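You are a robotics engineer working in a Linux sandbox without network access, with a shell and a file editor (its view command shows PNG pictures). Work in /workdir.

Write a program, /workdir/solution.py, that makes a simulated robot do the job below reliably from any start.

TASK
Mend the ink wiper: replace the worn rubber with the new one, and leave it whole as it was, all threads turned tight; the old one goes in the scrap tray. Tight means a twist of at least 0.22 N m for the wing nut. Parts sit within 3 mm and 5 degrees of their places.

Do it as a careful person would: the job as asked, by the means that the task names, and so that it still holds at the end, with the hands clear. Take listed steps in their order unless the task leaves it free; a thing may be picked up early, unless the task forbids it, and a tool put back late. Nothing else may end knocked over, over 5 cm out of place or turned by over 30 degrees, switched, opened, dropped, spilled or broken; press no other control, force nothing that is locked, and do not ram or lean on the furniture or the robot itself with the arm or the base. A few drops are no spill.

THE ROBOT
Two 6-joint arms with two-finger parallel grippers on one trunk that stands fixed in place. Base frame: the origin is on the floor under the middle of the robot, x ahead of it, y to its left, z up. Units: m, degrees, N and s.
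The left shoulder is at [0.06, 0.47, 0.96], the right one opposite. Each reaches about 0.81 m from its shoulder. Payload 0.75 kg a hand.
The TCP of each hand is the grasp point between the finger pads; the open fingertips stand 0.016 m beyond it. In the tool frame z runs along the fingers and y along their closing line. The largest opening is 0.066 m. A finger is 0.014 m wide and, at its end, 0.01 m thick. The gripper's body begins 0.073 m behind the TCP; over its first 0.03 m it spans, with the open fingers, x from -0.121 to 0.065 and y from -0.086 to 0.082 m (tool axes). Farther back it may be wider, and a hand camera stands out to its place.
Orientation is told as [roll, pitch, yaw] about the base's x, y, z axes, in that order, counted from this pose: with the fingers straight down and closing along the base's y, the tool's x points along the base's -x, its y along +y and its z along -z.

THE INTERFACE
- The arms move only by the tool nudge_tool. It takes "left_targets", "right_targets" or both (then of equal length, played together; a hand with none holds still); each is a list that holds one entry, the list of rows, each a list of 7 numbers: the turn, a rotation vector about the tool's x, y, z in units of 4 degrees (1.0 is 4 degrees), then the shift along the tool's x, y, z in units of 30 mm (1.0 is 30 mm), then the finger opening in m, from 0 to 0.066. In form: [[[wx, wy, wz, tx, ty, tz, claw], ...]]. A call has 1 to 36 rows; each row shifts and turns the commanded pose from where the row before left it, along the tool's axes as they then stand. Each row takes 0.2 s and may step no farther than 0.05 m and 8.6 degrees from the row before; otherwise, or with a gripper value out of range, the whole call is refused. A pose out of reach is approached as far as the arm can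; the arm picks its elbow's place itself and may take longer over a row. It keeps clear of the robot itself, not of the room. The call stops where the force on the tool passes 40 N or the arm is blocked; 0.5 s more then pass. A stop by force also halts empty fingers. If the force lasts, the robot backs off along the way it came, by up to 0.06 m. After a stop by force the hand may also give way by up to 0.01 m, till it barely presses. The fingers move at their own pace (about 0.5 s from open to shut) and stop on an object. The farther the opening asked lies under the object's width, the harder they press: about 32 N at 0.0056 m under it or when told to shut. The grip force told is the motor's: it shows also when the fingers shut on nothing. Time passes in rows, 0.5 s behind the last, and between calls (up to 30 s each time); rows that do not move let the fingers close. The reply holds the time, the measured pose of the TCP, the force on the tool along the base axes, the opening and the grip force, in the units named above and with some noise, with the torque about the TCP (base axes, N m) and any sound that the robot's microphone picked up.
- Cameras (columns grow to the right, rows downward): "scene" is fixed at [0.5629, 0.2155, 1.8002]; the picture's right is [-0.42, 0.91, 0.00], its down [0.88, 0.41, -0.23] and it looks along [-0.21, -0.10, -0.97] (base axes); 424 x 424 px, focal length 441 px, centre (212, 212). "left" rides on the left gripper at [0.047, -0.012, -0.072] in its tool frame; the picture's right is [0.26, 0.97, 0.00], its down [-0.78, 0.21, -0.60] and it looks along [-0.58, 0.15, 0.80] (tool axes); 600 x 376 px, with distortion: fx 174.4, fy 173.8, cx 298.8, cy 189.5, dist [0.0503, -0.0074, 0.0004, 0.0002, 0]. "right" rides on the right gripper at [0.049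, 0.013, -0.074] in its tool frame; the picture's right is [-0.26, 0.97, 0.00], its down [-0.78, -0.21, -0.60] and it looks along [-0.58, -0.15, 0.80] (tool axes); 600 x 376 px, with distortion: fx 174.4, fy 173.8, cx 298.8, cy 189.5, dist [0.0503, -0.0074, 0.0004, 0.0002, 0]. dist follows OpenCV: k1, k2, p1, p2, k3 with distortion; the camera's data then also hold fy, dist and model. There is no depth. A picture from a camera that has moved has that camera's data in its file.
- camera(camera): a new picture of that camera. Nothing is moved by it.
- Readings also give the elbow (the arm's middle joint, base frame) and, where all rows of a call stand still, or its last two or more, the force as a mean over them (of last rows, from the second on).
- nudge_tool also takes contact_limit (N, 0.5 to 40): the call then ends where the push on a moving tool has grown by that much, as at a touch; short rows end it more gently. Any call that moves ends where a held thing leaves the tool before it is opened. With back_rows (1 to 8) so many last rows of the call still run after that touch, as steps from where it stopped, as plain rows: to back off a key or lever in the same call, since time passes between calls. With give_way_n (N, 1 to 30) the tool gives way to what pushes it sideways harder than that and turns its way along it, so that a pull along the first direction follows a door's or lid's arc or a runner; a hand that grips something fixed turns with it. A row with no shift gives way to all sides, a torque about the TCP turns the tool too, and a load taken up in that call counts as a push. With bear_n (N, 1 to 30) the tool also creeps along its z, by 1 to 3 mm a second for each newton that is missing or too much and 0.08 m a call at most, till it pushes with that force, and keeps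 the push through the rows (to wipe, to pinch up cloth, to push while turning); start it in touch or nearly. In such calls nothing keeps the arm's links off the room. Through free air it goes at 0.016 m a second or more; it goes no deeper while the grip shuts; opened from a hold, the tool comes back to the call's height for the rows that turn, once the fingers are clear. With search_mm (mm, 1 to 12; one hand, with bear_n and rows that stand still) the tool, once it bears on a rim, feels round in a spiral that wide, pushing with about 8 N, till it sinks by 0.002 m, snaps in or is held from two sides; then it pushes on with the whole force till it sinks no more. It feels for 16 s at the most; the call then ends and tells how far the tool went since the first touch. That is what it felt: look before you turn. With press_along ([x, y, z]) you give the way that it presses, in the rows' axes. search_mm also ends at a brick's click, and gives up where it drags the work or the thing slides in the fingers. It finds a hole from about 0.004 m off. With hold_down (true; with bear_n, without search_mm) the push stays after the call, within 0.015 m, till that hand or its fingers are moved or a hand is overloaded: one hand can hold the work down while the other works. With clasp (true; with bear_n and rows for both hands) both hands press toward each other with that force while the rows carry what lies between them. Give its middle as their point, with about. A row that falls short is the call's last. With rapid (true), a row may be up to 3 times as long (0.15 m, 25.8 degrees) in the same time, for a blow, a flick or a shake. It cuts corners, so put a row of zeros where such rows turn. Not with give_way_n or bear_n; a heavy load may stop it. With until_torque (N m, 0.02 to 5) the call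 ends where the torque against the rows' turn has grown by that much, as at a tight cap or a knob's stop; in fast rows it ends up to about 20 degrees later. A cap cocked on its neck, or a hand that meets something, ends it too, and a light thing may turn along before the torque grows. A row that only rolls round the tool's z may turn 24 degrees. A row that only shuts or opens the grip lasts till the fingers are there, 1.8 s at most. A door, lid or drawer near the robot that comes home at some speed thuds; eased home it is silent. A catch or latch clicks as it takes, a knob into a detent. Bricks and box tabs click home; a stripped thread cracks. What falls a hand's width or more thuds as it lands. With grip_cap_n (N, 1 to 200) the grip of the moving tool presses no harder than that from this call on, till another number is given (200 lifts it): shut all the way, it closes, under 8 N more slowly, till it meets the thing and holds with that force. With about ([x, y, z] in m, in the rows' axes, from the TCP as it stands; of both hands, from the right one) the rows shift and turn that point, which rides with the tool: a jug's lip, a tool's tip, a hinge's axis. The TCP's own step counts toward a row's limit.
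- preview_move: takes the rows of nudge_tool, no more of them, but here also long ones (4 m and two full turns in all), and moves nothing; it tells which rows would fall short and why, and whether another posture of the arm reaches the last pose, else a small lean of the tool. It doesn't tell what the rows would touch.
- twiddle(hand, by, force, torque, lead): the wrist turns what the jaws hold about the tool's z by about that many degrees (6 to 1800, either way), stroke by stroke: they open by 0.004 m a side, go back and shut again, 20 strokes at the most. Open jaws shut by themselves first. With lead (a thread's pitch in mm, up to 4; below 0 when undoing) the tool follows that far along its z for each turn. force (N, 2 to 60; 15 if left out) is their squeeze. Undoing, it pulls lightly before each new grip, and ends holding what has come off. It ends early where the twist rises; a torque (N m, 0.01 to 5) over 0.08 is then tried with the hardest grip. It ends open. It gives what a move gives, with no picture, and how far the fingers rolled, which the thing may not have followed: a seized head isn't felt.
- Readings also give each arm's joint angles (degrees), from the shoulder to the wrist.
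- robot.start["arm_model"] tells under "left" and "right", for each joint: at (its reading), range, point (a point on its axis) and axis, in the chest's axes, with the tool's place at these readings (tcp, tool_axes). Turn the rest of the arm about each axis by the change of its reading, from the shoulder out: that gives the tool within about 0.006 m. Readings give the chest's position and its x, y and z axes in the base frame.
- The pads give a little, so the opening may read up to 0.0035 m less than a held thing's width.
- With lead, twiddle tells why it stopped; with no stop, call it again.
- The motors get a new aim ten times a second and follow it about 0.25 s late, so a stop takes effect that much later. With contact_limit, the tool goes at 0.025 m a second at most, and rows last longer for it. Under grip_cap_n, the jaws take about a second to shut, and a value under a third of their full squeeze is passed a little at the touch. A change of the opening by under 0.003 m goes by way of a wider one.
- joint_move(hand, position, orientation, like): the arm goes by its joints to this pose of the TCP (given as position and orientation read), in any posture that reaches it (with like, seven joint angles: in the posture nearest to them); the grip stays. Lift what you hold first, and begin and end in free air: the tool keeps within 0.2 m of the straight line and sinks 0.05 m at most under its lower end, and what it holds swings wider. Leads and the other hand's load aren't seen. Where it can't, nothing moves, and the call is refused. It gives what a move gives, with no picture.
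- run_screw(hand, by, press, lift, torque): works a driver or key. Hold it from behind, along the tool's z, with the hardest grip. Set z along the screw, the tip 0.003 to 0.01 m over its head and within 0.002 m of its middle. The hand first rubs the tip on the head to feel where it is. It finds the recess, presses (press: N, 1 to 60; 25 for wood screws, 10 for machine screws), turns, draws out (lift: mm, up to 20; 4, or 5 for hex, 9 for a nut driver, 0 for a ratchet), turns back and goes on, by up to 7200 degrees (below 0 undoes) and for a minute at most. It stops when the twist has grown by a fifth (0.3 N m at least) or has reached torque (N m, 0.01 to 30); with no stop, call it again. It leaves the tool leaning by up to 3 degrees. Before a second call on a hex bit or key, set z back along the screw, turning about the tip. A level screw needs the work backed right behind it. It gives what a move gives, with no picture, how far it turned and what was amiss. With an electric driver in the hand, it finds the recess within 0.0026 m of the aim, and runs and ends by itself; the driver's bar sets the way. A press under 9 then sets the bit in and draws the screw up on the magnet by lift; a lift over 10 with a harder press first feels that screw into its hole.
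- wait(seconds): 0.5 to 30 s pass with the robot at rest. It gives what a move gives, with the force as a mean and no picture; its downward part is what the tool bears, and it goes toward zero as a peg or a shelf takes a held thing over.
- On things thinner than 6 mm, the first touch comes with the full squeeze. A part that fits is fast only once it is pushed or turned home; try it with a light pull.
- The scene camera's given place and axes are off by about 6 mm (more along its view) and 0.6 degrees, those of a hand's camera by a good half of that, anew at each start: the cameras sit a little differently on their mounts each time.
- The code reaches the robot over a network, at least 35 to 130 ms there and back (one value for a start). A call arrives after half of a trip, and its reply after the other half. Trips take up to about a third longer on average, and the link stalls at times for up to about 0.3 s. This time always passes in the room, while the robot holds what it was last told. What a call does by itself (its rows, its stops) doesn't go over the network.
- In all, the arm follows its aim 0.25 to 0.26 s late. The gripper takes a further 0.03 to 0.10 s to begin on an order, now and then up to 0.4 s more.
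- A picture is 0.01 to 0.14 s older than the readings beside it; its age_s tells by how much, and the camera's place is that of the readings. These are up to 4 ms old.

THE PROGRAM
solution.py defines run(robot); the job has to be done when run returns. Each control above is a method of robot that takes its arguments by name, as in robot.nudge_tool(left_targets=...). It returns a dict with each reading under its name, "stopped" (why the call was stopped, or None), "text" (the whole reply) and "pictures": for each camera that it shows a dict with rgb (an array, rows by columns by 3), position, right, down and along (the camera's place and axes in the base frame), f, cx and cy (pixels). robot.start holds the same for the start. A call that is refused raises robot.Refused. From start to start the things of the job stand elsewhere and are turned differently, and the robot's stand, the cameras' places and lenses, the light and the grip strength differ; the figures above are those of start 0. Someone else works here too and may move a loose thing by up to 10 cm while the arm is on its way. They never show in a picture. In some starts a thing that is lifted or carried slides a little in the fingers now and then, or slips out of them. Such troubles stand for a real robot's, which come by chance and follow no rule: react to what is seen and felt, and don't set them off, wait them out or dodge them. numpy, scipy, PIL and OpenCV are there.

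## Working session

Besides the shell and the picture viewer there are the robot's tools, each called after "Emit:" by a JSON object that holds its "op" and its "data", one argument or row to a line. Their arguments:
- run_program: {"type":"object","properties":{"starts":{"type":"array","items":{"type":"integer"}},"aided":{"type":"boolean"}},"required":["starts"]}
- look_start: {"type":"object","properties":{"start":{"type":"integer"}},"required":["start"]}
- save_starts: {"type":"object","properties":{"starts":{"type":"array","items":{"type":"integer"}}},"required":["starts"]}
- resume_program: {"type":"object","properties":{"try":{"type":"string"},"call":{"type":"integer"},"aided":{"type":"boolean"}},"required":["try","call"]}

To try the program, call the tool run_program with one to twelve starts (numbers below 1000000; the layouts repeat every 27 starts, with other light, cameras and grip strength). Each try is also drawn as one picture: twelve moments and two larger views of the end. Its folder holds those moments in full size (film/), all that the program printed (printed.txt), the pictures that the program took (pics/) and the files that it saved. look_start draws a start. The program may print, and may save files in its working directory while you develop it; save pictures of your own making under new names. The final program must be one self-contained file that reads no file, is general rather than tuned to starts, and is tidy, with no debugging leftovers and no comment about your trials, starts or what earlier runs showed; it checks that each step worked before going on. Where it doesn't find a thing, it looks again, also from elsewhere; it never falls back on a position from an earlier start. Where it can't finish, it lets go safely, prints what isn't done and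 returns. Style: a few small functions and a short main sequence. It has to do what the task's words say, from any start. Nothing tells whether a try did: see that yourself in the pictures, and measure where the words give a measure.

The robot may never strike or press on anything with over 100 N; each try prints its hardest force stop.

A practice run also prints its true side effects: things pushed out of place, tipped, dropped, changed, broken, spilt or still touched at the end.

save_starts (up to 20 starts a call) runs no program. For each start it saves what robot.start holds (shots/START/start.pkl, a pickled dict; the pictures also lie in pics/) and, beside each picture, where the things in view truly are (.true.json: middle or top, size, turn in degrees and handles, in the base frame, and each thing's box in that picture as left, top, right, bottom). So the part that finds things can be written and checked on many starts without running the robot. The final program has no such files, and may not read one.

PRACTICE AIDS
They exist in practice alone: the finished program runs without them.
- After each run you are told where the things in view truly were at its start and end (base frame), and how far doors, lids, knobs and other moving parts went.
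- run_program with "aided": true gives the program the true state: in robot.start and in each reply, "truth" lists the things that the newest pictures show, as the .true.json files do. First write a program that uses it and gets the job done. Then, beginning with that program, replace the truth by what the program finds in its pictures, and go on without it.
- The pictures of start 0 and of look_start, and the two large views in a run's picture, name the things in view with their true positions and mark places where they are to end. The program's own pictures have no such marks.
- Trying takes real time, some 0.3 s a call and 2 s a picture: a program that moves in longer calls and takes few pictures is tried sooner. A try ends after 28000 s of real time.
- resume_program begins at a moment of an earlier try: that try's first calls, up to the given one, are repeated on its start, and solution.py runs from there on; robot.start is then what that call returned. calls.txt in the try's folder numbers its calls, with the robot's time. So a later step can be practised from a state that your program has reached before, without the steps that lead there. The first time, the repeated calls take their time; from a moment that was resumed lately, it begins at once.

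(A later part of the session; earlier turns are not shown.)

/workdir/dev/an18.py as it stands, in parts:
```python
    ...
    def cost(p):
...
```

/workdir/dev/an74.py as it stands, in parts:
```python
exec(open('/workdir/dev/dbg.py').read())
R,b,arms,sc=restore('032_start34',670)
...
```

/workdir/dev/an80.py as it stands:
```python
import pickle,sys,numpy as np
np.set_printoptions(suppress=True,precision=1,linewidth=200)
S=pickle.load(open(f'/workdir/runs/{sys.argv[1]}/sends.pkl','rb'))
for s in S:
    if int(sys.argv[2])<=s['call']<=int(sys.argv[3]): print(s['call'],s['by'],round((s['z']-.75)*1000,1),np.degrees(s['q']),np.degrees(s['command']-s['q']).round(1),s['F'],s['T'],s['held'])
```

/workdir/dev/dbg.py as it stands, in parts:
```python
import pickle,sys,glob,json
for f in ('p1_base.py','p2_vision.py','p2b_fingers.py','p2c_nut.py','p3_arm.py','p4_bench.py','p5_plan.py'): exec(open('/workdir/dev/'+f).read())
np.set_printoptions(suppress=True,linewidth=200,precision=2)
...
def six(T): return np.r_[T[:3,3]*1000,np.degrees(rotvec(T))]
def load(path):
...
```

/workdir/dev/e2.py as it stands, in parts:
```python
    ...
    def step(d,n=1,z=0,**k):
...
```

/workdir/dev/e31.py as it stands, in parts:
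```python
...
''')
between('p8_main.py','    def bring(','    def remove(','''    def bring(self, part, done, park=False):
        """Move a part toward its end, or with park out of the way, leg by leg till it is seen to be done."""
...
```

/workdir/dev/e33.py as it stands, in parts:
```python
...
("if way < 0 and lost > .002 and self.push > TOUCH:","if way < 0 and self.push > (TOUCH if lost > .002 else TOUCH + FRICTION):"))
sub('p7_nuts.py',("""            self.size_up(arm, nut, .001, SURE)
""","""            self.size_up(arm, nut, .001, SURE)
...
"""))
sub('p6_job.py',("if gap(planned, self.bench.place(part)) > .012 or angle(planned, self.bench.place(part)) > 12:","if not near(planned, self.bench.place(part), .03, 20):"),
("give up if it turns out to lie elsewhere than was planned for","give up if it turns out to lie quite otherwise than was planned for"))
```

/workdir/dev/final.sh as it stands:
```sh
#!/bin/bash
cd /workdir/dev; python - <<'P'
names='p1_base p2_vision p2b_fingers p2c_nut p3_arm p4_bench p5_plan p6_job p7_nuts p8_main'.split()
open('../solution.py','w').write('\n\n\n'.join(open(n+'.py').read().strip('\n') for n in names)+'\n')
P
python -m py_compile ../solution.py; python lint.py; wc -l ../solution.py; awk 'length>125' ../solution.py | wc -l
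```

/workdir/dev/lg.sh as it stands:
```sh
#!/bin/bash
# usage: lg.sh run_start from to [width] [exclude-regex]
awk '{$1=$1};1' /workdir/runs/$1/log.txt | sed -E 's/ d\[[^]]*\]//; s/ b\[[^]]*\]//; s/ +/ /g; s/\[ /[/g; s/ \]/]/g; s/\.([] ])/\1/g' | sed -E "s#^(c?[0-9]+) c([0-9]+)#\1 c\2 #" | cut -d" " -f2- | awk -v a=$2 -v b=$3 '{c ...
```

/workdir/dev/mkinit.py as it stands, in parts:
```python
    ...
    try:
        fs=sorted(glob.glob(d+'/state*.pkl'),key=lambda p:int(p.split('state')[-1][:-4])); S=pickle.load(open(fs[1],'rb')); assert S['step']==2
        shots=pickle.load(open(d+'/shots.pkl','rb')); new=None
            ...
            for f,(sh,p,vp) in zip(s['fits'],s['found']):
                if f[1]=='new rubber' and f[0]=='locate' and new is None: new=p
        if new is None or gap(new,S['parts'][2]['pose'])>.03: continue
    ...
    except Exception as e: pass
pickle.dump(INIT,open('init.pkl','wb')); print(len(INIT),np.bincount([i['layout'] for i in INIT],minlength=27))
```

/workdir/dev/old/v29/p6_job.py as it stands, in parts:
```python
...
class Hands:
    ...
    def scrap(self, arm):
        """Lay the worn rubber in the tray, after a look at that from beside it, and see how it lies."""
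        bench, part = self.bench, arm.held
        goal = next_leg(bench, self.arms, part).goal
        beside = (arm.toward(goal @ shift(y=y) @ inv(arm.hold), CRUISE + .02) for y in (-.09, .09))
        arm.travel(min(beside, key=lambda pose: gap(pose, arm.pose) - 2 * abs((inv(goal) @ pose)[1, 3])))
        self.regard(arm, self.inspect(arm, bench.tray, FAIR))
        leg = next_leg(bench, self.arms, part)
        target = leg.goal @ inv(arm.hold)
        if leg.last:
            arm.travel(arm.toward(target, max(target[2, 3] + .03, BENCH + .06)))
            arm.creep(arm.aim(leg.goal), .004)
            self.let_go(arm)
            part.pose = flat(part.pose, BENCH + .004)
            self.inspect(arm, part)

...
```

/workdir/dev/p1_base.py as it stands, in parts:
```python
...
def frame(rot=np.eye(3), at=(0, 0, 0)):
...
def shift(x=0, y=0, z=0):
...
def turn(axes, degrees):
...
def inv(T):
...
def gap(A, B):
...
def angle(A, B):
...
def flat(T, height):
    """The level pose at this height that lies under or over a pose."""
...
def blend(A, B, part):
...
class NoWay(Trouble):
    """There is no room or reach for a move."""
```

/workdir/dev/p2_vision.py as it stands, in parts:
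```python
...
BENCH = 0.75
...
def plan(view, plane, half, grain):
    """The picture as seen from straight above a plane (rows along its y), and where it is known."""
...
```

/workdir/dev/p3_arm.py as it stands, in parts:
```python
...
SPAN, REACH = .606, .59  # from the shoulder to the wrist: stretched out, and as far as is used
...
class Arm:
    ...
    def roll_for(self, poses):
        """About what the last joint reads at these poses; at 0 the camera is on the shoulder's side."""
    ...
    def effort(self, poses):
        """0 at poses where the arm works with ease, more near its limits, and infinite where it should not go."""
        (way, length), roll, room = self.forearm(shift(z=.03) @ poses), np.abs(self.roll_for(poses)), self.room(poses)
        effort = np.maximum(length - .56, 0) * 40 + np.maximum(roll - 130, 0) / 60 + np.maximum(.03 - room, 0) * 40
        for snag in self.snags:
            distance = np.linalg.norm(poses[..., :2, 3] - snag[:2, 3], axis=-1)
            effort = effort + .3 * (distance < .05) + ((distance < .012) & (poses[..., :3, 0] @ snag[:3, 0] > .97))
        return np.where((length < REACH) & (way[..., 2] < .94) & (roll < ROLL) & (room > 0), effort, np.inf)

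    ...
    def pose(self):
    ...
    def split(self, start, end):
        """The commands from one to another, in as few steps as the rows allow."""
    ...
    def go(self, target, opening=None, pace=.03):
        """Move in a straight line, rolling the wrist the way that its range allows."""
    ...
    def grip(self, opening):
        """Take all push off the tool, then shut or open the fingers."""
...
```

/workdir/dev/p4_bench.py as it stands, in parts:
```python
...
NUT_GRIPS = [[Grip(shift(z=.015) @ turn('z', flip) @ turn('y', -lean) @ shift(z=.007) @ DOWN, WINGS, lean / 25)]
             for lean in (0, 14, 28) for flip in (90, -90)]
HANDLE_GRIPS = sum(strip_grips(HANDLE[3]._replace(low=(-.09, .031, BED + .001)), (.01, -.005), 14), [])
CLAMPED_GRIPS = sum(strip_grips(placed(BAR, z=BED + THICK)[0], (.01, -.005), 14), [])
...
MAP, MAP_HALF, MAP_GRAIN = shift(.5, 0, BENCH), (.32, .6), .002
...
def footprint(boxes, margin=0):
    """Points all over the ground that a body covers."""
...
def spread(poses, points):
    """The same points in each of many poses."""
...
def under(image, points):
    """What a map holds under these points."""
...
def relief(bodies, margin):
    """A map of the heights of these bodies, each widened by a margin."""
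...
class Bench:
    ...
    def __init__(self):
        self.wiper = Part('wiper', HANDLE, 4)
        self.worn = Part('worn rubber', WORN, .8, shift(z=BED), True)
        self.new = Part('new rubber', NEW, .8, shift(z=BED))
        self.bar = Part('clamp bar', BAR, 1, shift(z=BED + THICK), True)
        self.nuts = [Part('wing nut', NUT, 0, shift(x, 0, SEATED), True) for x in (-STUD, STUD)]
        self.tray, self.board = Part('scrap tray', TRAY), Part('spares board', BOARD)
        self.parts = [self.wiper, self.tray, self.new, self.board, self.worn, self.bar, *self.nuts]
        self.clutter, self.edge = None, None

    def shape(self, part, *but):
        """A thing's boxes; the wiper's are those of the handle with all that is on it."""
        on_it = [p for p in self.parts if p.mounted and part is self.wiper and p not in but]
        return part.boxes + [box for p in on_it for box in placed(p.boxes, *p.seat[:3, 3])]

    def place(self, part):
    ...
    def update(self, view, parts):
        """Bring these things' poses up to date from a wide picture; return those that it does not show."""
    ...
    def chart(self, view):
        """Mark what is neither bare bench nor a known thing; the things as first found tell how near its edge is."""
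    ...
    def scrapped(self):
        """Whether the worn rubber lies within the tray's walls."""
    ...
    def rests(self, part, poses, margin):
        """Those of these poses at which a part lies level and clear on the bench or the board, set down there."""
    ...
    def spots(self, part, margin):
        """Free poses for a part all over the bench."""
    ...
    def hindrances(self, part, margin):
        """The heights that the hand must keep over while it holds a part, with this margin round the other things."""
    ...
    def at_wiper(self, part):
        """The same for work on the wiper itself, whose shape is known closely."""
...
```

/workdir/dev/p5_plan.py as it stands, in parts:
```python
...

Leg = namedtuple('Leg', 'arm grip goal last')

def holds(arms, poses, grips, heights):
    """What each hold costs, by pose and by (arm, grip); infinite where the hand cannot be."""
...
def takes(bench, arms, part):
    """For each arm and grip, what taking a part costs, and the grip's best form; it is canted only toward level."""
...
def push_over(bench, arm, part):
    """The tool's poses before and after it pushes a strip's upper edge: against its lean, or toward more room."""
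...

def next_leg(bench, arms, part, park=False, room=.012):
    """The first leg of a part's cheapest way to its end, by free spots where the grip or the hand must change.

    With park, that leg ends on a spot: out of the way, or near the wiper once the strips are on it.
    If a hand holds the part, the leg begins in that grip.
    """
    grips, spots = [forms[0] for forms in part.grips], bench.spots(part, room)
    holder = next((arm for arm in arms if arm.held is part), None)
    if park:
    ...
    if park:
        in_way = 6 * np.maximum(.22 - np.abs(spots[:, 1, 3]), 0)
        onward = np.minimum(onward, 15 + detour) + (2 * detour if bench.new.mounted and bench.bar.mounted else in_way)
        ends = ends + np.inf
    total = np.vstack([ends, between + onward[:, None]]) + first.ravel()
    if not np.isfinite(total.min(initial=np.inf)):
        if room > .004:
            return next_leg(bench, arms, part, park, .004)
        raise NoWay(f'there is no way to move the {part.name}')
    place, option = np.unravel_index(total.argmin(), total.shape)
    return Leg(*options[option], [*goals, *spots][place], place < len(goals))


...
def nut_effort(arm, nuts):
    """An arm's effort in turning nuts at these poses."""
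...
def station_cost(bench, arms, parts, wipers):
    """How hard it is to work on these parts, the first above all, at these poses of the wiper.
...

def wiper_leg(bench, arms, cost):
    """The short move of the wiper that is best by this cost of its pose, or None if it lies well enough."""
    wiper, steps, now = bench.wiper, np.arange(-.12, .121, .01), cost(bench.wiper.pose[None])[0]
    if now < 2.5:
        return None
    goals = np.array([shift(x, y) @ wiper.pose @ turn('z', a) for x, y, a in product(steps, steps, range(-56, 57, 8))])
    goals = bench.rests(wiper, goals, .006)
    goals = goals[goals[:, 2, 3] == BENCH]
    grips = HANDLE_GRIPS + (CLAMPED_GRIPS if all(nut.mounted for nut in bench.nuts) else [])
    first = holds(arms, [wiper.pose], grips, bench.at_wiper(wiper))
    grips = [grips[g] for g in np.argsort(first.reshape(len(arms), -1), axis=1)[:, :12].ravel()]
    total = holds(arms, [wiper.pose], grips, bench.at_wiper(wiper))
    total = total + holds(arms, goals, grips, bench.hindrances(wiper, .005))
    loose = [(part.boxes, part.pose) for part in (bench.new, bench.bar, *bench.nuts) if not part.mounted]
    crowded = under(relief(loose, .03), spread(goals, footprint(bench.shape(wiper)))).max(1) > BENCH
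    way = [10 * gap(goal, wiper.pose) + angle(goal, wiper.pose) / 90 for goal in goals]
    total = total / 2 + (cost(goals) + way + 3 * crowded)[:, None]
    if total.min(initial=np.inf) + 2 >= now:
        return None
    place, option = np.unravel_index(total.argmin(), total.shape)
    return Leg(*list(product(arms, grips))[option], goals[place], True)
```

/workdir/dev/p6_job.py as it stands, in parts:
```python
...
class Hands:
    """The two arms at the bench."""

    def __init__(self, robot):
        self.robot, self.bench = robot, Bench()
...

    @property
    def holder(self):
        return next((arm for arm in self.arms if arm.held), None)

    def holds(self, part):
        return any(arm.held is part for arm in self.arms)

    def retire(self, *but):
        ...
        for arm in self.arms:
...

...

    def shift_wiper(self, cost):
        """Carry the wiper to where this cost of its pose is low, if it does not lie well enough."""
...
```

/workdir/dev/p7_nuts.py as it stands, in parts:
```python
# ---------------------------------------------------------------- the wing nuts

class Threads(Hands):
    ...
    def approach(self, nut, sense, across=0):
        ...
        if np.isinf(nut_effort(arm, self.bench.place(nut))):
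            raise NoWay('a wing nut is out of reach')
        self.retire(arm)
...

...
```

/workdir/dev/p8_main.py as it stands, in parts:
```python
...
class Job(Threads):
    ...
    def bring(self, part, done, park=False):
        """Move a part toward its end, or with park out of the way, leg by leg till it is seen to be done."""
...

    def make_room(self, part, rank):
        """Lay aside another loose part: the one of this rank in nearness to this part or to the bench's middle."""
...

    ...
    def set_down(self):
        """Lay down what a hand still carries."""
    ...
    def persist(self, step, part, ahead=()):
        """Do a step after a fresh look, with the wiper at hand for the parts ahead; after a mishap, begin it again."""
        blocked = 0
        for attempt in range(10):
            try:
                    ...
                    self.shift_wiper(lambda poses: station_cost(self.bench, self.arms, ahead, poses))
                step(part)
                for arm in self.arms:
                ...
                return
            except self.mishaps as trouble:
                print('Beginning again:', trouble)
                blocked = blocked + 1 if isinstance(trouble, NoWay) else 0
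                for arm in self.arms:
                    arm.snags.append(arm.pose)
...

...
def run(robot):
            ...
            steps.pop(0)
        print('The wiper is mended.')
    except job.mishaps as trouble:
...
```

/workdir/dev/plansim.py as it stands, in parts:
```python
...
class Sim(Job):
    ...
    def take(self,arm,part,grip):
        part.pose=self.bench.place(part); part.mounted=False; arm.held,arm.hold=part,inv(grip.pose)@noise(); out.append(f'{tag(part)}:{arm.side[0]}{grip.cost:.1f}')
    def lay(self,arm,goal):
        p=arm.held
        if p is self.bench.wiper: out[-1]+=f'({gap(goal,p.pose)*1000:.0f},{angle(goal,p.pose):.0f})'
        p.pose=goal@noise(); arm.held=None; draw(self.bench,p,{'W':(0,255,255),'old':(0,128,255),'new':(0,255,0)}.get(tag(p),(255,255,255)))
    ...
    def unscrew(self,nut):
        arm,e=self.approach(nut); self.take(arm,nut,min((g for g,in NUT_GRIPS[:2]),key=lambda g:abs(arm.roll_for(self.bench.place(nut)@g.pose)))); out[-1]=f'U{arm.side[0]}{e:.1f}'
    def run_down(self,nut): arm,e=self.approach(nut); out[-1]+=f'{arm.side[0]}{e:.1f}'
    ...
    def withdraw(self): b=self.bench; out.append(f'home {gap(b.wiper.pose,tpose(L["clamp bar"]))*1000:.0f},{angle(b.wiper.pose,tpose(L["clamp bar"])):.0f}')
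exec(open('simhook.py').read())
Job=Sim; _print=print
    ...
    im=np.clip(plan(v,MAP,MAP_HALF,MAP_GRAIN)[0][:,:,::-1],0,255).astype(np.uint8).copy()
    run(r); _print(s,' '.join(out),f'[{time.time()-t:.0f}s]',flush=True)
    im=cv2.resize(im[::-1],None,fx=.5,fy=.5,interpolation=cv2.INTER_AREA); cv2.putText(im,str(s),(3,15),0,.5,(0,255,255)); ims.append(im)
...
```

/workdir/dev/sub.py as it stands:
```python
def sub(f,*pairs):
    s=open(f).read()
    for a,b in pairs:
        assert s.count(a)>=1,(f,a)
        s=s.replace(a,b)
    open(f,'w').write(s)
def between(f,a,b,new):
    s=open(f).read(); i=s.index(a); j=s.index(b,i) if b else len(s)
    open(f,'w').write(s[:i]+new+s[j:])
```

```bash
cd /workdir/dev; cat > plansim2.py <<'E'
"""Offline run of the planning from real first states. usage: plansim2.py seed jig chaos [layouts...]"""
exec(open('/workdir/dev/dbg.py').read())
for f in ('p6_job.py','p7_nuts.py','p8_main.py'): exec(open('/workdir/dev/'+f).read())
import time
cv2.setNumThreads(1)
INIT=pickle.load(open('init.pkl','rb')); ims=[]; seed=int(sys.argv[1]); JIG=float(sys.argv[2]); CHAOS=float(sys.argv[3]); LAYS=list(map(int,sys.argv[4:]))
class R:
    class Refused(Exception): pass
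def noise(d=.002,a=1.2): return shift(*rng.normal(0,d,2))@turn('z',rng.normal(0,a))
def draw(b,p,c): cv2.drawContours(im,cv2.findContours((relief([(b.shape(p),p.pose)],0)>BENCH).astype(np.uint8),1,1)[0],-1,c,2)
def tag(p): return {'wiper':'W','worn rubber':'old','new rubber':'new','clamp bar':'bar','wing nut':'nut'}[p.name]
class Sim(Job):
    def true_up(self,w):
        b=self.bench
        for p,d in zip(b.parts,S['parts']): p.__dict__.update(pickle.loads(pickle.dumps(d)))
        for a,d in zip(self.arms,S['arms']): a.__dict__.update(d); a.skew0=a.skew@(turn('xyz',rng.normal(0,1,3))[:3,:3]); a.offset=a.offset+rng.normal(0,.004,3)*(1,1,0)
        b.edge=S['edge']; b.chart(v); self.true_new=I['new']
        for p in (b.wiper,b.tray)+((b.new,) if I['new'][2,3]<BENCH+.003 and abs(I['new'][2,1])+abs(I['new'][2,0])<.04 else ()):
            old=p.pose
            if p is b.new: continue
            g=b.rests(p,np.array([flat(old,BENCH)@noise(JIG,JIG*500) for _ in range(20)]),.003)
            if len(g) and JIG: p.pose=g[0]
        im[b.clutter]=im[b.clutter]//2+np.array([120,0,0],np.uint8)
    def survey(self,*s):
        for a in self.arms:
            if hasattr(a,'skew0'): a.skew=turn('xy',rng.normal(0,1,2))[:3,:3]@a.skew0
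    def examine(self,p):
        b=self.bench
        if p is b.new and self.true_new is not None: p.pose,self.true_new=self.true_new,None
        if p.seat is not None and not p.mounted and rng.random()<CHAOS and p is not b.worn:
            g=b.rests(p,np.array([shift(*rng.uniform(-.07,.07,2))@flat(p.pose,BENCH)@noise(0,20) for _ in range(30)]),.002)
            if len(g): p.pose=g[0]; out.append('(moved)')
        return min(self.arms,key=lambda a:gap(shift(*a.shoulder),b.place(p)))
    def retire(self,*a): pass
    def free_hands(self): pass
    def lower(self): pass
    def topple(self,arm,part): push_over(self.bench,arm,part); part.pose=flat(part.pose,BENCH); out.append('TOPPLE')
    def take(self,arm,part,grip):
        if part is self.bench.new: self.true_new=None
        part.pose=self.bench.place(part); part.mounted=False; arm.held,arm.hold=part,inv(grip.pose)@noise(.001,.7); out.append(f'{tag(part)}:{arm.side[0]}{grip.cost:.1f}')
        arm.read=frame(arm.skew.T@(part.pose@grip.pose)[:3,:3],(part.pose@grip.pose)[:3,3]-arm.offset)
    def lay(self,arm,goal):
        p=arm.held
        if p is self.bench.wiper: out[-1]+=f'({gap(goal,p.pose)*1000:.0f},{angle(goal,p.pose):.0f})'
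        p.pose=goal@noise(); arm.held=None; draw(self.bench,p,{'W':(0,255,255),'old':(0,128,255),'new':(0,255,0)}.get(tag(p),(255,255,255)))
    def seat(self,arm): arm.held.mounted=True; arm.held=None; out[-1]+='S'
    start_nut=seat
    def approach(self,nut,*a):
        arm=min(self.arms,key=lambda a:nut_effort(a,self.bench.place(nut))); e=nut_effort(arm,self.bench.place(nut))
        if np.isinf(e): raise NoWay('a wing nut is out of reach')
        return arm,e
    def unscrew(self,nut):
        arm,e=self.approach(nut); self.take(arm,nut,min((g for g,in NUT_GRIPS[:2]),key=lambda g:abs(arm.roll_for(self.bench.place(nut)@g.pose)))); out[-1]=f'U{arm.side[0]}{e:.1f}'
    def run_down(self,nut): arm,e=self.approach(nut); out[-1]+=f'{arm.side[0]}{e:.1f}'
    def tighten(self,nut): nut.tight=True
    def withdraw(self):
        b=self.bench; out.append(f'home {gap(b.wiper.pose,self.home)*1000:.0f},{angle(b.wiper.pose,self.home):.0f}')
        for p in b.parts:
            if not p.mounted: draw(b,p,(255,0,255))
exec(open('simhook.py').read())
Job=Sim; _print=print
def print(*a):
    t=' '.join(map(str,a)).replace('Beginning again: ','!').replace('there is no way to move the ','noway ').replace('The wiper is mended.','OK')[:40]
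    out.append(t)
for k,I in enumerate(INIT):
    if LAYS and I['layout'] not in LAYS: continue
    S=pickle.load(open(I['state'],'rb')); rng=np.random.default_rng(k+100*seed); r=R(); r.start=S['start']; out=[]; t=time.time()
    v=load(I['scene'])
    im=np.clip(plan(v,MAP,MAP_HALF,MAP_GRAIN)[0][:,:,::-1],0,255).astype(np.uint8).copy()
    run(r); _print(f"{k} L{I['layout']}",'GOOD' if 'OK' in out else 'FAIL',sum(o[0]=='!' for o in out),len([o for o in out if o[0] not in '!(']),' '.join(out),f'[{time.time()-t:.0f}s]',flush=True)
    if 'OK' not in out: cv2.imwrite(f'simfail_{seed}_{k}.png',im[::-1])
E
export OMP_NUM_THREADS=1 OPENBLAS_NUM_THREADS=1; (timeout 560 python plansim2.py 1 0.008 0 > s1.txt 2>&1 &  timeout 560 python plansim2.py 2 0.008 0.1 > s2.txt 2>&1; wait); wc -l s1.txt s2.txt; cat s1.txt s2.txt | awk '$3!="GOOD" || $4>0' | cut -c1-330
```

```text
  27 s1.txt
  19 s2.txt
  46 total
0 L5 FAIL 10 13 Ul0.0 bar:l0.5 !noway worn rubber bar:l1.4 !noway worn rubber nut:l0.0 !noway worn rubber new:l0.0 !noway worn rubber nut:l0.0 !noway worn rubber bar:l1.7 !noway worn rubber new:l0.0 !noway worn rubber bar:l2.0 !noway worn rubber nut:l0.0 !noway worn rubber bar:l1.7 !noway worn rubber Stopped: the work on the wor
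2 L7 FAIL 10 9 Ul1.0 bar:l1.1 old:l1.1 new:l0.0S bar:l1.1S nut:l0.0Sl0.0 nut:l0.0Sl0.9 !noway worn rubber !noway worn rubber !noway worn rubber !noway worn rubber !noway worn rubber !noway worn rubber !noway worn rubber !noway worn rubber !noway worn rubber !noway worn rubber Stopped: the work on the worn rubber kee home 0,0 [32
Traceback (most recent call last):
  File "/workdir/dev/plansim2.py", line 70, in <module>
    run(r); _print(f"{k} L{I['layout']}",'GOOD' if 'OK' in out else 'FAIL',sum(o[0]=='!' for o in out),len([o for o in out if o[0] not in '!(']),' '.join(out),f'[{time.time()-t:.0f}s]',flush=True)
    ~~~^^^
  File "<string>", line 146, in run
  File "<string>", line 116, in persist
  File "<string>", line 247, in shift_wiper
  File "<string>", line 207, in go
  File "<string>", line 166, in send
AttributeError: 'R' object has no attribute 'nudge_tool'
0 L5 GOOD 1 12 Ul0.0 bar:l0.5 !noway worn rubber (moved) bar:r2.8 old:l0.4 old:r1.7 new:l0.0S bar:r1.4 bar:l0.0S nut:l0.0Sl0.0 nut:l0.0Sl0.0 OK home 0,0 [17s]
2 L7 FAIL 10 9 Ul0.9 bar:l1.1 old:l1.1 new:l0.0S bar:l1.1S nut:l0.0Sl0.0 nut:l0.0Sl0.9 !noway worn rubber !noway worn rubber !noway worn rubber !noway worn rubber !noway worn rubber !noway worn rubber !noway worn rubber !noway worn rubber !noway worn rubber !noway worn rubber Stopped: the work on the worn rubber kee home 0,0 [36
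Traceback (most recent call last):
  File "/workdir/dev/plansim2.py", line 70, in <module>
    run(r); _print(f"{k} L{I['layout']}",'GOOD' if 'OK' in out else 'FAIL',sum(o[0]=='!' for o in out),len([o for o in out if o[0] not in '!(']),' '.join(out),f'[{time.time()-t:.0f}s]',flush=True)
    ~~~^^^
  File "<string>", line 146, in run
  File "<string>", line 116, in persist
  File "<string>", line 247, in shift_wiper
  File "<string>", line 207, in go
  File "<string>", line 166, in send
AttributeError: 'R' object has no attribute 'nudge_tool'
```

```bash
cd /workdir/dev; head -12 s1.txt | cut -c1-200; python - <<'E'
import pickle
I=pickle.load(open('init.pkl','rb')); print([(k,i['run']) for k,i in enumerate(I)][:6])
S=pickle.load(open(I[0]['state'],'rb')); print(I[0]['state'],[p['mounted'] for p in S['parts']])
E
```

```text
0 L5 FAIL 10 13 Ul0.0 bar:l0.5 !noway worn rubber bar:l1.4 !noway worn rubber nut:l0.0 !noway worn rubber new:l0.0 !noway worn rubber nut:l0.0 !noway worn rubber bar:l1.7 !noway worn rubber new:l0.0 !
1 L6 GOOD 0 9 Ur0.0 bar:r0.4 old:r0.4 new:l0.0S bar:r0.4S nut:l0.0Sl0.0 nut:r0.0Sr0.0 OK home 0,0 [10s]
2 L7 FAIL 10 9 Ul1.0 bar:l1.1 old:l1.1 new:l0.0S bar:l1.1S nut:l0.0Sl0.0 nut:l0.0Sl0.9 !noway worn rubber !noway worn rubber !noway worn rubber !noway worn rubber !noway worn rubber !noway worn rubber
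3 L12 GOOD 0 10 Ur0.0 bar:r0.0 old:r0.0 new:r1.1 new:r0.0S bar:r0.0S nut:r0.0Sr0.2 nut:r0.0Sr0.0 OK home 0,0 [15s]
4 L13 GOOD 0 9 Ur0.2 bar:l0.0 old:r0.8 new:l0.0S bar:l0.0S nut:l0.0Sl0.0 nut:r0.0Sr0.3 OK home 0,0 [10s]
5 L1 GOOD 0 9 Ur0.0 bar:r0.0 old:r0.0 new:l0.0S bar:r0.0S nut:l0.0Sl0.0 nut:r0.0Sr0.0 OK home 0,0 [14s]
6 L3 GOOD 0 9 Ur0.5 bar:l0.0 old:r0.4 new:l0.0S bar:l0.0S nut:l0.0Sl0.0 nut:r0.0Sr0.5 OK home 0,0 [15s]
7 L4 GOOD 0 9 Ur0.0 bar:l0.0 old:r0.0 new:l0.0S bar:l0.0S nut:l0.0Sl0.0 nut:r0.0Sr0.0 OK home 0,0 [14s]
8 L10 GOOD 0 9 Ul0.0 bar:l0.0 old:r0.8 new:l0.0S bar:l0.0S nut:l0.0Sl0.0 nut:l0.0Sl0.0 OK home 0,0 [14s]
9 L14 GOOD 0 9 Ur0.0 bar:l0.8 old:r0.0 new:l0.0S bar:l0.0S nut:l0.0Sl0.4 nut:r0.0Sr0.0 OK home 0,0 [13s]
10 L16 GOOD 0 9 Ur0.0 bar:l0.0 old:r0.0 new:l0.0S bar:l0.0S nut:l0.0Sl0.0 nut:r0.0Sr0.0 OK home 0,0 [11s]
11 L17 GOOD 0 9 Ur0.0 bar:l0.0 old:r0.0 new:l0.7S bar:l0.0S nut:l0.0Sl0.0 nut:r0.0Sr0.0 OK home 0,0 [9s]
[(0, '028_start32'), (1, '028_start33'), (2, '028_start34'), (3, '028_start39'), (4, '028_start40'), (5, '029_start55')]
../runs/028_start32/state236.pkl [False, False, False, False, True, True, False, True]
```

```bash
cd /workdir/dev; python - <<'E'
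from sub import *
sub('mkinit.py',("S=pickle.load(open(fs[1],'rb')); assert S['step']==2","fs=[f for f in fs if (S:=pickle.load(open(f,'rb')))['parts'][0]['pose'] is not None and S['parts'][6]['mounted'] and S['parts'][4]['mounted']]; fs=[0]+fs; S=pickle.load(open(fs[1],'rb'))"))
sub('plansim2.py',("class R:\n","Arm.go=lambda *a,**k:None\nclass R:\n"))
E
python mkinit.py; python - <<'E'
import pickle
I=pickle.load(open('/workdir/dev/init.pkl','rb')); print([i['state'].split('runs/')[1] for i in I][::6])
E
ls ../runs/028_start32 ../runs/030_start* | grep state | head -20 | tr '\n' ' '
```

```text
56 [1 2 2 2 2 3 2 4 1 2 2 2 2 3 2 2 2 2 3 2 2 1 2 2 2 2 2]
['028_start32/state5.pkl', '029_start57/state5.pkl', '029_start74/state5.pkl', '030_start78/state26.pkl', '031_start87/state26.pkl', '031_start99/state26.pkl', '032_start46/state27.pkl', '033_start112/state26.pkl', '033_start125/state26.pkl', '035_start279/state26.pkl']
state1047.pkl state1298.pkl state1545.pkl state1550.pkl state236.pkl state426.pkl state5.pkl state543.pkl state733.pkl state973.pkl state0.pkl state1064.pkl state1308.pkl state1315.pkl state217.pkl state26.pkl state411.pkl state478.pkl state545.pkl state615.pkl 
```

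```bash
cd /workdir/dev; python - <<'E'
from sub import *
sub('p5_plan.py',("Leg = namedtuple('Leg', 'arm grip goal last')","Leg = namedtuple('Leg', 'arm grip goal last cost')"),
("""    place, option = np.unravel_index(total.argmin(), total.shape)
    return Leg(*options[option], [*goals, *spots][place], place < len(goals))
""","""    leg = cheapest([*goals, *spots], options, total)
    return leg._replace(last=leg.cost == total[:len(goals)].min())
"""),
("""def next_leg(bench""","""def cheapest(goals, options, costs):
    place, option = np.unravel_index(costs.argmin(), costs.shape)
    return Leg(*options[option], goals[place], False, costs.min())


def next_leg(bench"""))
between('p5_plan.py','def wiper_leg(',None,'''def wiper_moves(bench, arms):
    """The short moves of the wiper: their goals, the arms with grips, and what each pair of those costs."""
    wiper, steps = bench.wiper, np.arange(-.12, .121, .01)
    goals = np.array([shift(x, y) @ wiper.pose @ turn('z', a) for x, y, a in product(steps, steps, range(-56, 57, 8))])
    goals = bench.rests(wiper, goals, .006)
    goals = goals[goals[:, 2, 3] == BENCH]
    grips = HANDLE_GRIPS + (CLAMPED_GRIPS if all(nut.mounted for nut in bench.nuts) else [])
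    first = holds(arms, [wiper.pose], grips, bench.at_wiper(wiper))
    grips = [grips[g] for g in np.argsort(first.reshape(len(arms), -1), axis=1)[:, :12].ravel()]
    efforts = holds(arms, [wiper.pose], grips, bench.at_wiper(wiper))
    efforts = efforts + holds(arms, goals, grips, bench.hindrances(wiper, .005))
    ground, loose = spread(goals, footprint(bench.shape(wiper))), [(p.boxes, p.pose) for p in bench.loose]
    crowding = sum(under(relief(loose, margin), ground).max(1) > BENCH for margin in (.03, .02, .014))
    way = [10 * gap(goal, wiper.pose) + angle(goal, wiper.pose) / 90 for goal in goals]
    return goals, list(product(arms, grips)), efforts / 2 + (3 * crowding + way)[:, None]


def loose_moves(bench, arms, part):
    """The same for a loose part, to anywhere within reach."""
    spots, (first, options) = bench.spots(part, .012), takes(bench, arms, part)
    return spots, options, first + holds(arms, spots, [forms[0] for forms in part.grips], bench.hindrances(part, .012))


def wiper_leg(bench, arms, cost):
    """The short move of the wiper that is best by this cost of its pose, or None if it lies well enough."""
    now = cost(bench.wiper.pose[None])[0]
    if now < 2.5:
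        return None
    goals, options, costs = wiper_moves(bench, arms)
    costs = costs + cost(goals)[:, None]
    return cheapest(goals, options, costs) if costs.min(initial=np.inf) + 2 < now else None


def clearing(bench, arms, part, park):
    """The other thing, and the move of it, that best open a way for a blocked part; moves are tried on the map."""

    def way(thing, pose):
        old, thing.pose = thing.pose, pose
        try:
            return next_leg(bench, arms, part, park).cost
        except NoWay:
            return np.inf
        finally:
            thing.pose = old

    if np.isfinite(way(bench.wiper, bench.wiper.pose)):
        return None
    best, least = None, np.inf
    for thing in (*(p for p in bench.loose if p is not part and np.isfinite(way(p, None))), bench.wiper):
        goals, options, costs = wiper_moves(bench, arms) if thing is bench.wiper else loose_moves(bench, arms, thing)
        for _ in range(30):
            if costs.min(initial=np.inf) >= least:
                break
            leg = cheapest(goals, options, costs)
            if (cost := leg.cost + way(thing, leg.goal)) < least:
                best, least = (thing, leg), cost
            turned = np.arccos(np.minimum(np.abs(goals[:, :3, 0] @ leg.goal[:3, 0]), 1))
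            costs[np.linalg.norm(goals[:, :3, 3] - leg.goal[:3, 3], axis=1) + .07 * turned < .045] = np.inf
    return best
''')
sub('p4_bench.py',('''    def shape(self, part, *but):''','''    @property
    def loose(self):
        return [part for part in (self.new, self.bar, *self.nuts) if not part.mounted]

    def shape(self, part, *but):'''))
between('p8_main.py','    def make_room(','    def free_hands','''    def make_room(self, part, park, rank):
        """Move what bars a part's way; if no one move will do, put by the loose part of this rank in nearness."""
        bench, places = self.bench, (self.bench.place(part), shift(self.bench.edge + .07, 0, BENCH))
        if move := clearing(bench, self.arms, part, park):
            other, leg = move
            self.examine(other)
            return self.carry(other, leg)
        if loose := [p for p in bench.loose if p is not part]:
            other = sorted(loose, key=lambda p: min(gap(p.pose, place) for place in places))[rank % len(loose)]
            old = other.pose
            self.bring(other, lambda: gap(other.pose, old) > .05, park=True)

''')
between('p8_main.py','        blocked = 0\n','                step(part)','''        trouble = None
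        for attempt in range(14):
            try:
                if attempt:
                    self.free_hands()
                    if attempt % 2 == 0 or not self.holds(part):
                        self.set_down()
                self.survey()
                before = self.bench.wiper.pose
                if isinstance(trouble, NoWay) and not self.holder:
                    self.make_room(part, step in (self.put_by, self.remove), attempt - 1)
                if ahead and not self.holder and gap(before, self.bench.wiper.pose) < .015:
                    self.shift_wiper(lambda poses: station_cost(self.bench, self.arms, ahead, poses))
''')
sub('p8_main.py',("""            except self.mishaps as trouble:
                print('Beginning again:', trouble)
                blocked = blocked + 1 if isinstance(trouble, NoWay) else 0
""","""            except self.mishaps as mishap:
                print('Beginning again:', trouble := mishap)
"""))
between('p6_job.py','    def shift_wiper(',None,'''    def carry(self, thing, leg):
        """Take a thing and lay it down in the same grip; the wiper stays low unless something is in between."""
        self.take(leg.arm, thing, leg.grip)
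        if self.holds(thing):
            way = np.array([blend(thing.pose, leg.goal, k / 8) for k in range(1, 8)])
            if thing is self.bench.wiper and len(self.bench.rests(thing, way, 0)) == len(way):
                leg.arm.go(shift(z=.012) @ leg.goal @ inv(leg.arm.hold), pace=.012)
            self.lay(leg.arm, leg.goal)

    def shift_wiper(self, cost):
        """Carry the wiper to where this cost of its pose is low, if it does not lie well enough."""
        for _ in range(4):
            if not wiper_leg(self.bench, self.arms, cost):
                return
            self.examine(self.bench.wiper)
            if leg := wiper_leg(self.bench, self.arms, cost):
                self.carry(self.bench.wiper, leg)
''')
E
./final.sh; export OMP_NUM_THREADS=1 OPENBLAS_NUM_THREADS=1; (timeout 570 python plansim2.py 1 0.008 0 5 7 9 > s1.txt 2>&1 &  timeout 570 python plansim2.py 2 0.008 0.1 5 7 9 > s2.txt 2>&1; wait); cat s1.txt s2.txt | cut -c1-330
```

```text
undefined set()
unused [] []
1855 ../solution.py
0
0 L5 GOOD 0 14 W:l0.8(91,16) Ul0.0 Ul0.4 bar:l0.5 old:l1.1 new:l0.0S bar:l0.4S nut:l0.0Sl0.2 nut:l0.0Sl0.4 old:l1.7 old:r0.8 W:l0.8(91,16) OK home 4,1 [22s]
2 L7 GOOD 0 12 Ul0.0 W:l1.1(20,8) Ul1.1 bar:l0.8 old:r1.1 new:l0.0S bar:l0.8S nut:l0.0Sl0.0 nut:l0.0Sl0.7 W:l0.0(20,8) OK home 2,1 [10s]
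23 L5 GOOD 1 14 W:l0.4(126,32) Ul0.4 Ul0.5 bar:l0.8 !noway worn rubber bar:l1.4 old:l0.8 old:r1.7 new:l0.0S bar:l0.8S nut:l0.0Sl0.5 nut:l0.0Sl0.4 W:l0.4(126,32) OK home 4,3 [85s]
26 L9 GOOD 0 14 W:l3.4(50,24) Ul0.0 Ul0.6 bar:l1.4 W:l0.8(45,16) old:r1.1 W:l0.4(50,0) new:l0.7S bar:l1.1S nut:l0.0Sl0.0 nut:l0.0Sl0.1 W:l0.0(64,40) OK home 12,4 [13s]
32 L5 GOOD 0 16 new:l0.0 W:l0.4(82,8) Ul0.0 Ul0.3 bar:l0.8 old:l1.1 old:l1.7 old:l1.7 old:r2.0 new:l0.0S bar:l1.1S nut:l0.0Sl0.0 nut:l0.0Sl0.0 W:l0.4(82,8) OK home 7,3 [19s]
33 L7 GOOD 0 12 W:l0.8(58,0) Ul0.0 Ul1.2 bar:l1.1 old:r1.1 new:l0.0S bar:l1.1S nut:l0.0Sl0.0 nut:l0.0Sl1.2 W:l0.8(58,0) OK home 2,1 [10s]
38 L7 GOOD 0 14 W:l0.4(32,8) Ul0.0 Ul1.1 W:l0.4(14,8) bar:l1.1 old:r1.1 new:l0.0S bar:l0.8S nut:l0.0Sl0.0 W:l0.8(14,8) nut:l0.0Sl1.0 W:l0.4(32,0) OK home 6,8 [14s]
43 L7 GOOD 0 12 W:l0.0(45,16) Ul0.0 Ul0.7 bar:l1.1 old:r1.1 new:l0.0S bar:l1.1S nut:l0.0Sl0.0 nut:l0.0Sl0.9 W:l0.4(45,16) OK home 3,1 [10s]
54 L9 FAIL 14 3 !a wing nut is out of reach new:l1.7 !a wing nut is out of reach !noway new rubber !noway new rubber !noway new rubber !noway new rubber !noway new rubber !noway new rubber !noway new rubber !noway new rubber !noway new rubber !noway new rubber !noway new rubber !noway new rubber Stopped: the work on the wing nut
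0 L5 GOOD 0 13 new:l1.0 W:l0.4(126,16) Ul0.0 Ul0.0 bar:l1.1 old:r1.1 new:l0.8S (moved) bar:l1.7S nut:l0.0Sl0.0 nut:l0.0Sl0.0 W:l0.4(126,16) OK home 2,2 [14s]
2 L7 GOOD 0 14 W:l0.0(14,0) W:l0.0(20,8) Ul0.0 Ul0.7 bar:l1.1 W:l0.4(10,0) old:r1.1 new:l0.0S bar:l1.1S nut:l0.0Sl0.0 nut:l0.0Sl1.1 W:l0.0(20,8) OK home 1,2 [14s]
23 L5 FAIL 15 11 (moved) W:l0.8(104,16) Ul0.4 Ul0.6 bar:l0.8 !noway worn rubber W:l4.2(32,56) old:l0.4 new:l0.4S bar:l1.1S nut:l0.0Sl0.0 !noway wing nut (moved) !noway wing nut !noway wing nut !noway wing nut !noway wing nut !noway wing nut !noway wing nut (moved) !noway wing nut !noway wing nut !noway wing nut !noway wing nut !
26 L9 GOOD 0 12 W:r1.1(50,16) Ul0.0 Ul0.9 bar:l1.1 old:r1.1 new:l0.0S bar:l1.1S nut:l0.0Sl0.0 nut:l0.0Sl1.0 W:r1.1(50,16) OK home 2,2 [10s]
32 L5 GOOD 0 15 new:l0.6 W:l0.0(51,8) Ul0.0 Ul0.0 bar:l1.1 W:l1.1(124,0) old:r1.1 W:l1.1(90,0) new:l0.0S bar:l1.1S nut:l0.0Sl0.0 nut:l0.0Sl0.1 W:l0.0(36,8) OK home 4,2 [16s]
33 L7 GOOD 0 13 W:l0.4(36,0) W:l0.0(10,0) Ul0.0 Ul0.7 bar:l1.1 old:r1.1 new:l0.0S bar:l1.1S nut:l0.0Sl0.0 nut:l0.0Sl0.8 W:l0.4(32,0) OK home 2,0 [11s]
38 L7 GOOD 0 15 W:l0.4(32,0) W:l0.0(10,0) Ul0.0 Ul1.1 bar:l1.4 W:l0.8(22,8) old:r1.1 W:l0.8(14,8) new:l0.0S bar:l1.1S nut:l0.0Sl0.0 nut:l0.0Sl1.1 W:l0.4(28,8) OK home 9,4 [15s]
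43 L7 GOOD 8 17 W:l0.4(32,8) Ul0.0 Ul1.1 bar:l1.1 (moved) W:l0.4(14,8) old:r1.1 new:l0.0S bar:l1.4S nut:l0.0Sl0.0 W:l0.4(60,0) !noway wing nut !noway wing nut !noway wing nut !noway wing nut !noway wing nut W:l0.4(41,8) !noway wing nut W:l0.4(61,8) !noway wing nut !noway wing nut W:l0.8(67,16) nut:l0.0Sl0.8 W:l0.4(22,0) OK home 
54 L9 GOOD 0 14 W:l3.4(61,40) Ul0.0 Ul1.2 bar:l0.8 old:r1.1 new:l0.7S bar:l0.8S W:l0.4(32,0) (moved) nut:l0.0Sl0.0 nut:l0.0Sl0.4 W:l0.8(57,32) W:r1.1(10,8) OK home 3,1 [13s]
```

```bash
cd /workdir/dev; python -c "
import cv2,numpy as np
cv2.imwrite('a.png',cv2.resize(np.hstack([cv2.imread(f'simfail_{s}.png') for s in ('1_54','2_23')]),None,fx=1.3,fy=1.3))"
```

```text
(no output)
```

View /workdir/dev/a.png

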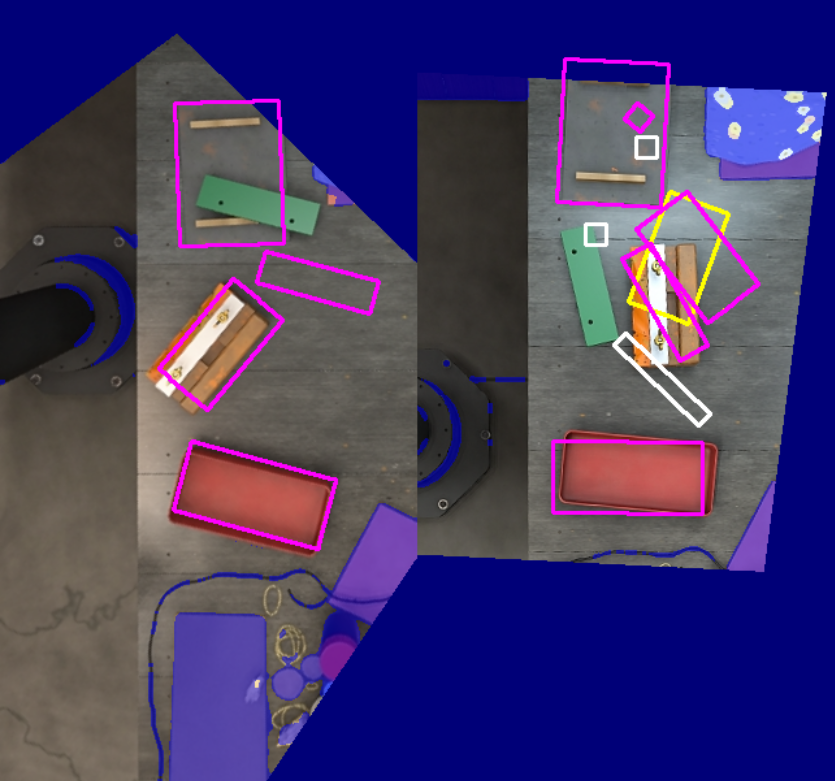

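```bash
cd /workdir/dev; python - <<'E'
from sub import *
sub('p4_bench.py',("""        return [part for part in (self.new, self.bar, *self.nuts) if not part.mounted]
""","""        parts = [self.new, self.bar, *self.nuts] + ([] if self.scrapped() else [self.worn])
        return [part for part in parts if not part.mounted]
"""))
sub('plansim2.py',("a.__dict__.update(d); a.skew0=a.skew@(turn('xyz',rng.normal(0,1,3))[:3,:3]); a.offset=a.offset+rng.normal(0,.004,3)*(1,1,0)",
"a.__dict__.update(d); a.skew0=POOL[rng.integers(len(POOL))][int(a.side=='right')]['skew']; a.offset=a.offset+rng.normal(0,.004,3)*(1,1,0)"),
("class R:\n","POOL=[pickle.load(open(i['state'],'rb'))['arms'] for i in INIT if 'state5.' not in i['state']]\nclass R:\n"),
("for k,I in enumerate(INIT):\n    if LAYS and I['layout'] not in LAYS: continue","for seed,(k,I) in product(range(seed,seed+99),enumerate(INIT)):\n    if LAYS and I['layout'] not in LAYS or 'state5.' in I['state'] and I['layout'] not in (5,7,9): continue"),
("""f"{k} L{I['layout']}\"""","""f"{seed}_{k} L{I['layout']}\""""))
E
python - <<'E'
exec(open('dbg.py').read())
INIT=pickle.load(open('init.pkl','rb'))
P=np.array([[six(frame(a['skew'],a['offset'])) for a in pickle.load(open(i['state'],'rb'))['arms']] for i in INIT if 'state5.' not in i['state']]); print(P.mean(0),P.std(0),np.abs(P).max(0))
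E
export OMP_NUM_THREADS=1 OPENBLAS_NUM_THREADS=1; (timeout 575 python plansim2.py 10 0 0 5 7 9 > s1.txt 2>&1 &  timeout 575 python plansim2.py 30 0 0 9 5 > s2.txt 2>&1; wait); cat s1.txt s2.txt | wc -l; cat s1.txt s2.txt | awk '$3!="GOOD" || $4>1' | cut -c1-330
```

```text
[[-1.61 -1.07  0.11 -0.   -0.23  1.14]
 [-1.43 -0.04 -0.19  0.3   0.31 -1.28]] [[ 8.37 10.39  1.61  1.88  2.66  2.53]
 [ 8.26  9.46  1.82  1.99  1.88  3.58]] [[20.35 33.43  4.57  4.72  6.03  5.22]
 [20.77 23.04  4.74  5.45  4.2   7.35]]
52
10_26 L9 GOOD 2 19 W:l3.4(57,24) Ul0.0 !a wing nut is out of reach new:l1.7 Ul1.1 bar:l1.7 W:l1.1(61,16) old:r1.1 !noway new rubber W:l1.1(41,0) new:l1.1 new:l0.0 new:l0.4S W:l1.1(100,0) bar:l1.7S nut:l0.0Sl0.0 nut:l0.0Sl1.0 W:l0.8(50,32) W:l3.4(14,8) OK home 8,2 [47s]
11_26 L9 GOOD 3 19 W:l0.0(30,24) W:l0.0(14,16) Ul0.3 !a wing nut is out of reach new:l2.4 !a wing nut is out of reach nut:l0.0 Ul1.2 W:r1.1(64,32) bar:l0.8 old:r1.1 !noway new rubber bar:l1.7 new:l1.4 new:l0.0S bar:l1.4S W:l1.1(90,0) nut:l0.0Sl0.0 nut:l0.0Sl0.0 W:l0.0(72,40) OK home 5,2 [43s]
```

```bash
cd /workdir/dev; cat s1.txt s2.txt | awk '{n[$2]++; m[$2]+=$5; t[$2]+=$4} END{for(k in n) print k,n[k],m[k]/n[k],t[k]/n[k]}'; python - <<'E'
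from sub import *
sub('p3_arm.py',("""        effort = np.maximum(length - .56, 0) * 40 + np.maximum(roll - 130, 0) / 60 + np.maximum(.03 - room, 0) * 40
""","""        effort = np.interp(length, (.56, .581, REACH), (0, .85, 3))
        effort = effort + np.maximum(roll - 130, 0) / 60 + np.maximum(.03 - room, 0) * 40
"""))
E
export OMP_NUM_THREADS=1 OPENBLAS_NUM_THREADS=1; (timeout 575 python plansim2.py 10 0 0 5 7 9 > s1.txt 2>&1 &  timeout 575 python plansim2.py 30 0 0 9 5 > s2.txt 2>&1; wait);  cat s1.txt s2.txt | awk '{n[$2]++; m[$2]+=$5; t[$2]+=$4} END{for(k in n) print k,n[k],m[k]/n[k],t[k]/n[k]}'; cat s1.txt s2.txt | awk '$3!="GOOD" || $4>1' | cut -c1-330
```

```text
L7 13 12.8462 0
L9 15 14 0.466667
L5 24 14.25 0.0833333
L7 16 12.8125 0
L9 18 13.5 0.222222
L5 28 14.3214 0.107143
10_26 L9 GOOD 2 17 W:l3.4(54,40) Ul0.0 !a wing nut is out of reach nut:l0.0 W:l1.1(60,8) Ul2.3 W:l1.1(50,8) bar:l0.8 old:r1.1 new:l0.7S bar:l0.8S W:l1.1(60,0) nut:l0.0Sl0.0 !noway wing nut nut:l0.0Sl2.3 W:l0.8(57,24) W:l3.8(10,16) OK home 7,0 [20s]
```

```bash
cd /workdir/dev; ./lg.sh 035_start275 703 712 170; ./lg.sh 035_start275 899 908 170; python an80.py 035_start279 55 66;  ./lg.sh 035_start288 0 9999 140 | grep -E "=====|TROUBLE|seat"
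```

```text
c703  locate wing nut1 [0.4 0.1 0 0.1 -0.3 -2.3] s0.58 n161 k10 [614.9 175.5 748.9 83.7] wing[467 372 767]y-2.0t0 wing[604 177 759]y84.0t0
c705  locate wing nut1 [0.6 -0.3 0 0.1 -0.3 -1.1] s0.75 n206 k1 [615.3 175.6 748.9 84.8] wing[467 372 767]y-2.0t0 wing[604 177 759]y84.0t0
c705  locate wiper [1.7 1.5 0.9 -0 0.5 -0.5] s0.91 n195 k2
c705  relate -> False [30.8 103.3 -1.8 -0.6 -0.1 161.3] true [-189.3 13 17 75]t0 [31.6 102.7 9 161]t0
c705  leg left g1.1 [626.9 75 750 45] False
c705  take left wing nut1 g1.1
c707  locate wing nut1 [4.1 -0.2 0 0.2 -0.4 -1.1] s0.52 n411 k5 [615.8 179.7 748.2 83.7] wing[467 372 767]y-2.0t0 wing[604 177 759]y84.0t0
c709  locate wing nut1 [-0.3 -1.7 0 0 0 0] s0.18 n170 k5 [617.5 179.2 748.2 83.7] wing[467 372 767]y-2.0t0 wing[604 177 759]y84.0t0
c709  TROUBLE the wing nut is not where it was
c709  free_hands
c899  locate wing nut1 [-5.4 -2.1 0 0 0 0] s0.57 n160 k10 [617.4 174.1 748.2 83.7] wing[467 372 767]y-2.0t0 wing[604 177 759]y84.0t0
c901  locate wing nut1 [-4.1 0 0 0 0 1.7] s0.76 n211 k1 [615.4 175.7 748.2 85.4] wing[467 372 767]y-2.0t0 wing[604 177 759]y84.0t0
c901  locate wiper [1.5 1.1 1 0.1 0.4 -0.7] s0.89 n184 k2
c901  relate -> False [30.6 103.4 -2.8 -0.6 0.1 162] true [-189.3 13 17 75]t0 [31.6 102.7 9 161]t0
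c901  leg left g0.6 [536.9 45 750 45] False
c901  take left wing nut1 g0.6
c903  locate wing nut1 [2.3 -0.6 0 0 -0.4 -1.7] s0.60 n336 k5 [616.1 177.9 747.2 83.7] wing[467 372 767]y-2.0t0 wing[604 177 759]y84.0t0
c905  locate wing nut1 [-0.2 -1.5 0 0 0 1.1] s0.26 n201 k5 [617.6 177.6 747.2 84.8] wing[467 372 767]y-2.0t0 wing[604 177 759]y84.0t0
c905  TROUBLE the wing nut is not where it was
c905  free_hands
56 go 34.5 [45.3 52.9 62.4 26.2 49.5 64.4] [-0.4 -4.7 -0.   0.7  0.2 -0.2] [16.8, 17.4, -12.4] [-0.1, -0.23, 0.06] wiper
57 go 34.0 [45.4 52.1 64.2 26.3 47.4 64.4] [-0.2 -4.9 -0.5 -0.2  0.1 -0.8] [18.1, 19.7, -12.4] [-0.22, 0.17, 0.19] wiper
58 steer 36.2 [45.  52.  64.2 26.4 45.9 65.1] [-0.  -3.  -0.4  0.5 -0.4  0.5] [8.6, 8.2, -8.4] [-0.13, 0.17, 0.07] wiper
59 steer 36.8 [45.  52.  64.3 27.4 45.9 66.2] [ 0.3 -2.  -0.4  0.3  0.  -0.3] [3.0, 2.2, -5.9] [-0.03, -0.12, 0.02] wiper
60 steer 37.1 [44.9 51.9 64.4 28.1 46.  66.2] [-0.1 -1.7 -0.5  0.4  0.2  0.2] [4.7, 4.7, -4.8] [-0.06, -0.04, -0.01] wiper
61 steer 37.7 [44.6 51.9 64.5 29.1 46.2 67. ] [ 0.  -1.3 -0.5  0.4  0.1  0.1] [1.0, 2.4, -3.5] [-0.06, -0.14, -0.06] wiper
62 steer 37.7 [44.5 51.9 64.6 29.8 46.6 67.6] [-0.  -1.  -0.5  0.5 -0.2  0.1] [-3.0, -1.8, -1.1] [-0.08, -0.12, -0.07] wiper
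63 press 267.8 [ 12.5 -24.7 122.1  -0.6  85.9   6.6] [ 0.1 -0.7 -0.8 -0.1 -0.  -0.1] [-1.7, -0.4, -3.8] [0.01, -0.16, 0.05] 
64 grip 268.0 [ 12.5 -24.7 122.1  -0.6  85.9   6.6] [ 0.1 -0.6 -0.8 -0.1  0.  -0. ] [-1.9, -1.7, -3.5] [-0.02, -0.15, -0.01] 
65 steer 38.4 [44.4 51.9 64.5 29.9 47.3 67.2] [ 0.1 -3.4 -0.5  0.3 -0.4 -0. ] [5.1, 6.1, -9.6] [-0.01, -0.1, -0.08] wiper
66 steer 45.5 [44.4 51.2 64.5 29.6 47.1 67.2] [ 0.2 -3.1 -0.6  0.3 -0.4  0.2] [7.4, 7.2, -8.5] [-0.12, 0.26, 0.08] wiper
c0  ===== true_up wiper
c26  ===== put_by wing nut0
c241  ===== put_by wing nut1
c409  ===== put_by clamp bar
c472  ===== remove worn rubber
c539  ===== fit new rubber
c567  seat left
c663  TROUBLE the new rubber does not go over the studs
c674  seat left
c757  TROUBLE the new rubber does not go over the studs
c815  seat left
c854  ===== fit clamp bar
c887  seat right
c921  ===== fasten wing nut0
c1355  ===== fasten wing nut1
c1641  ===== throw_out worn rubber
c1648  ===== put_back wiper
```

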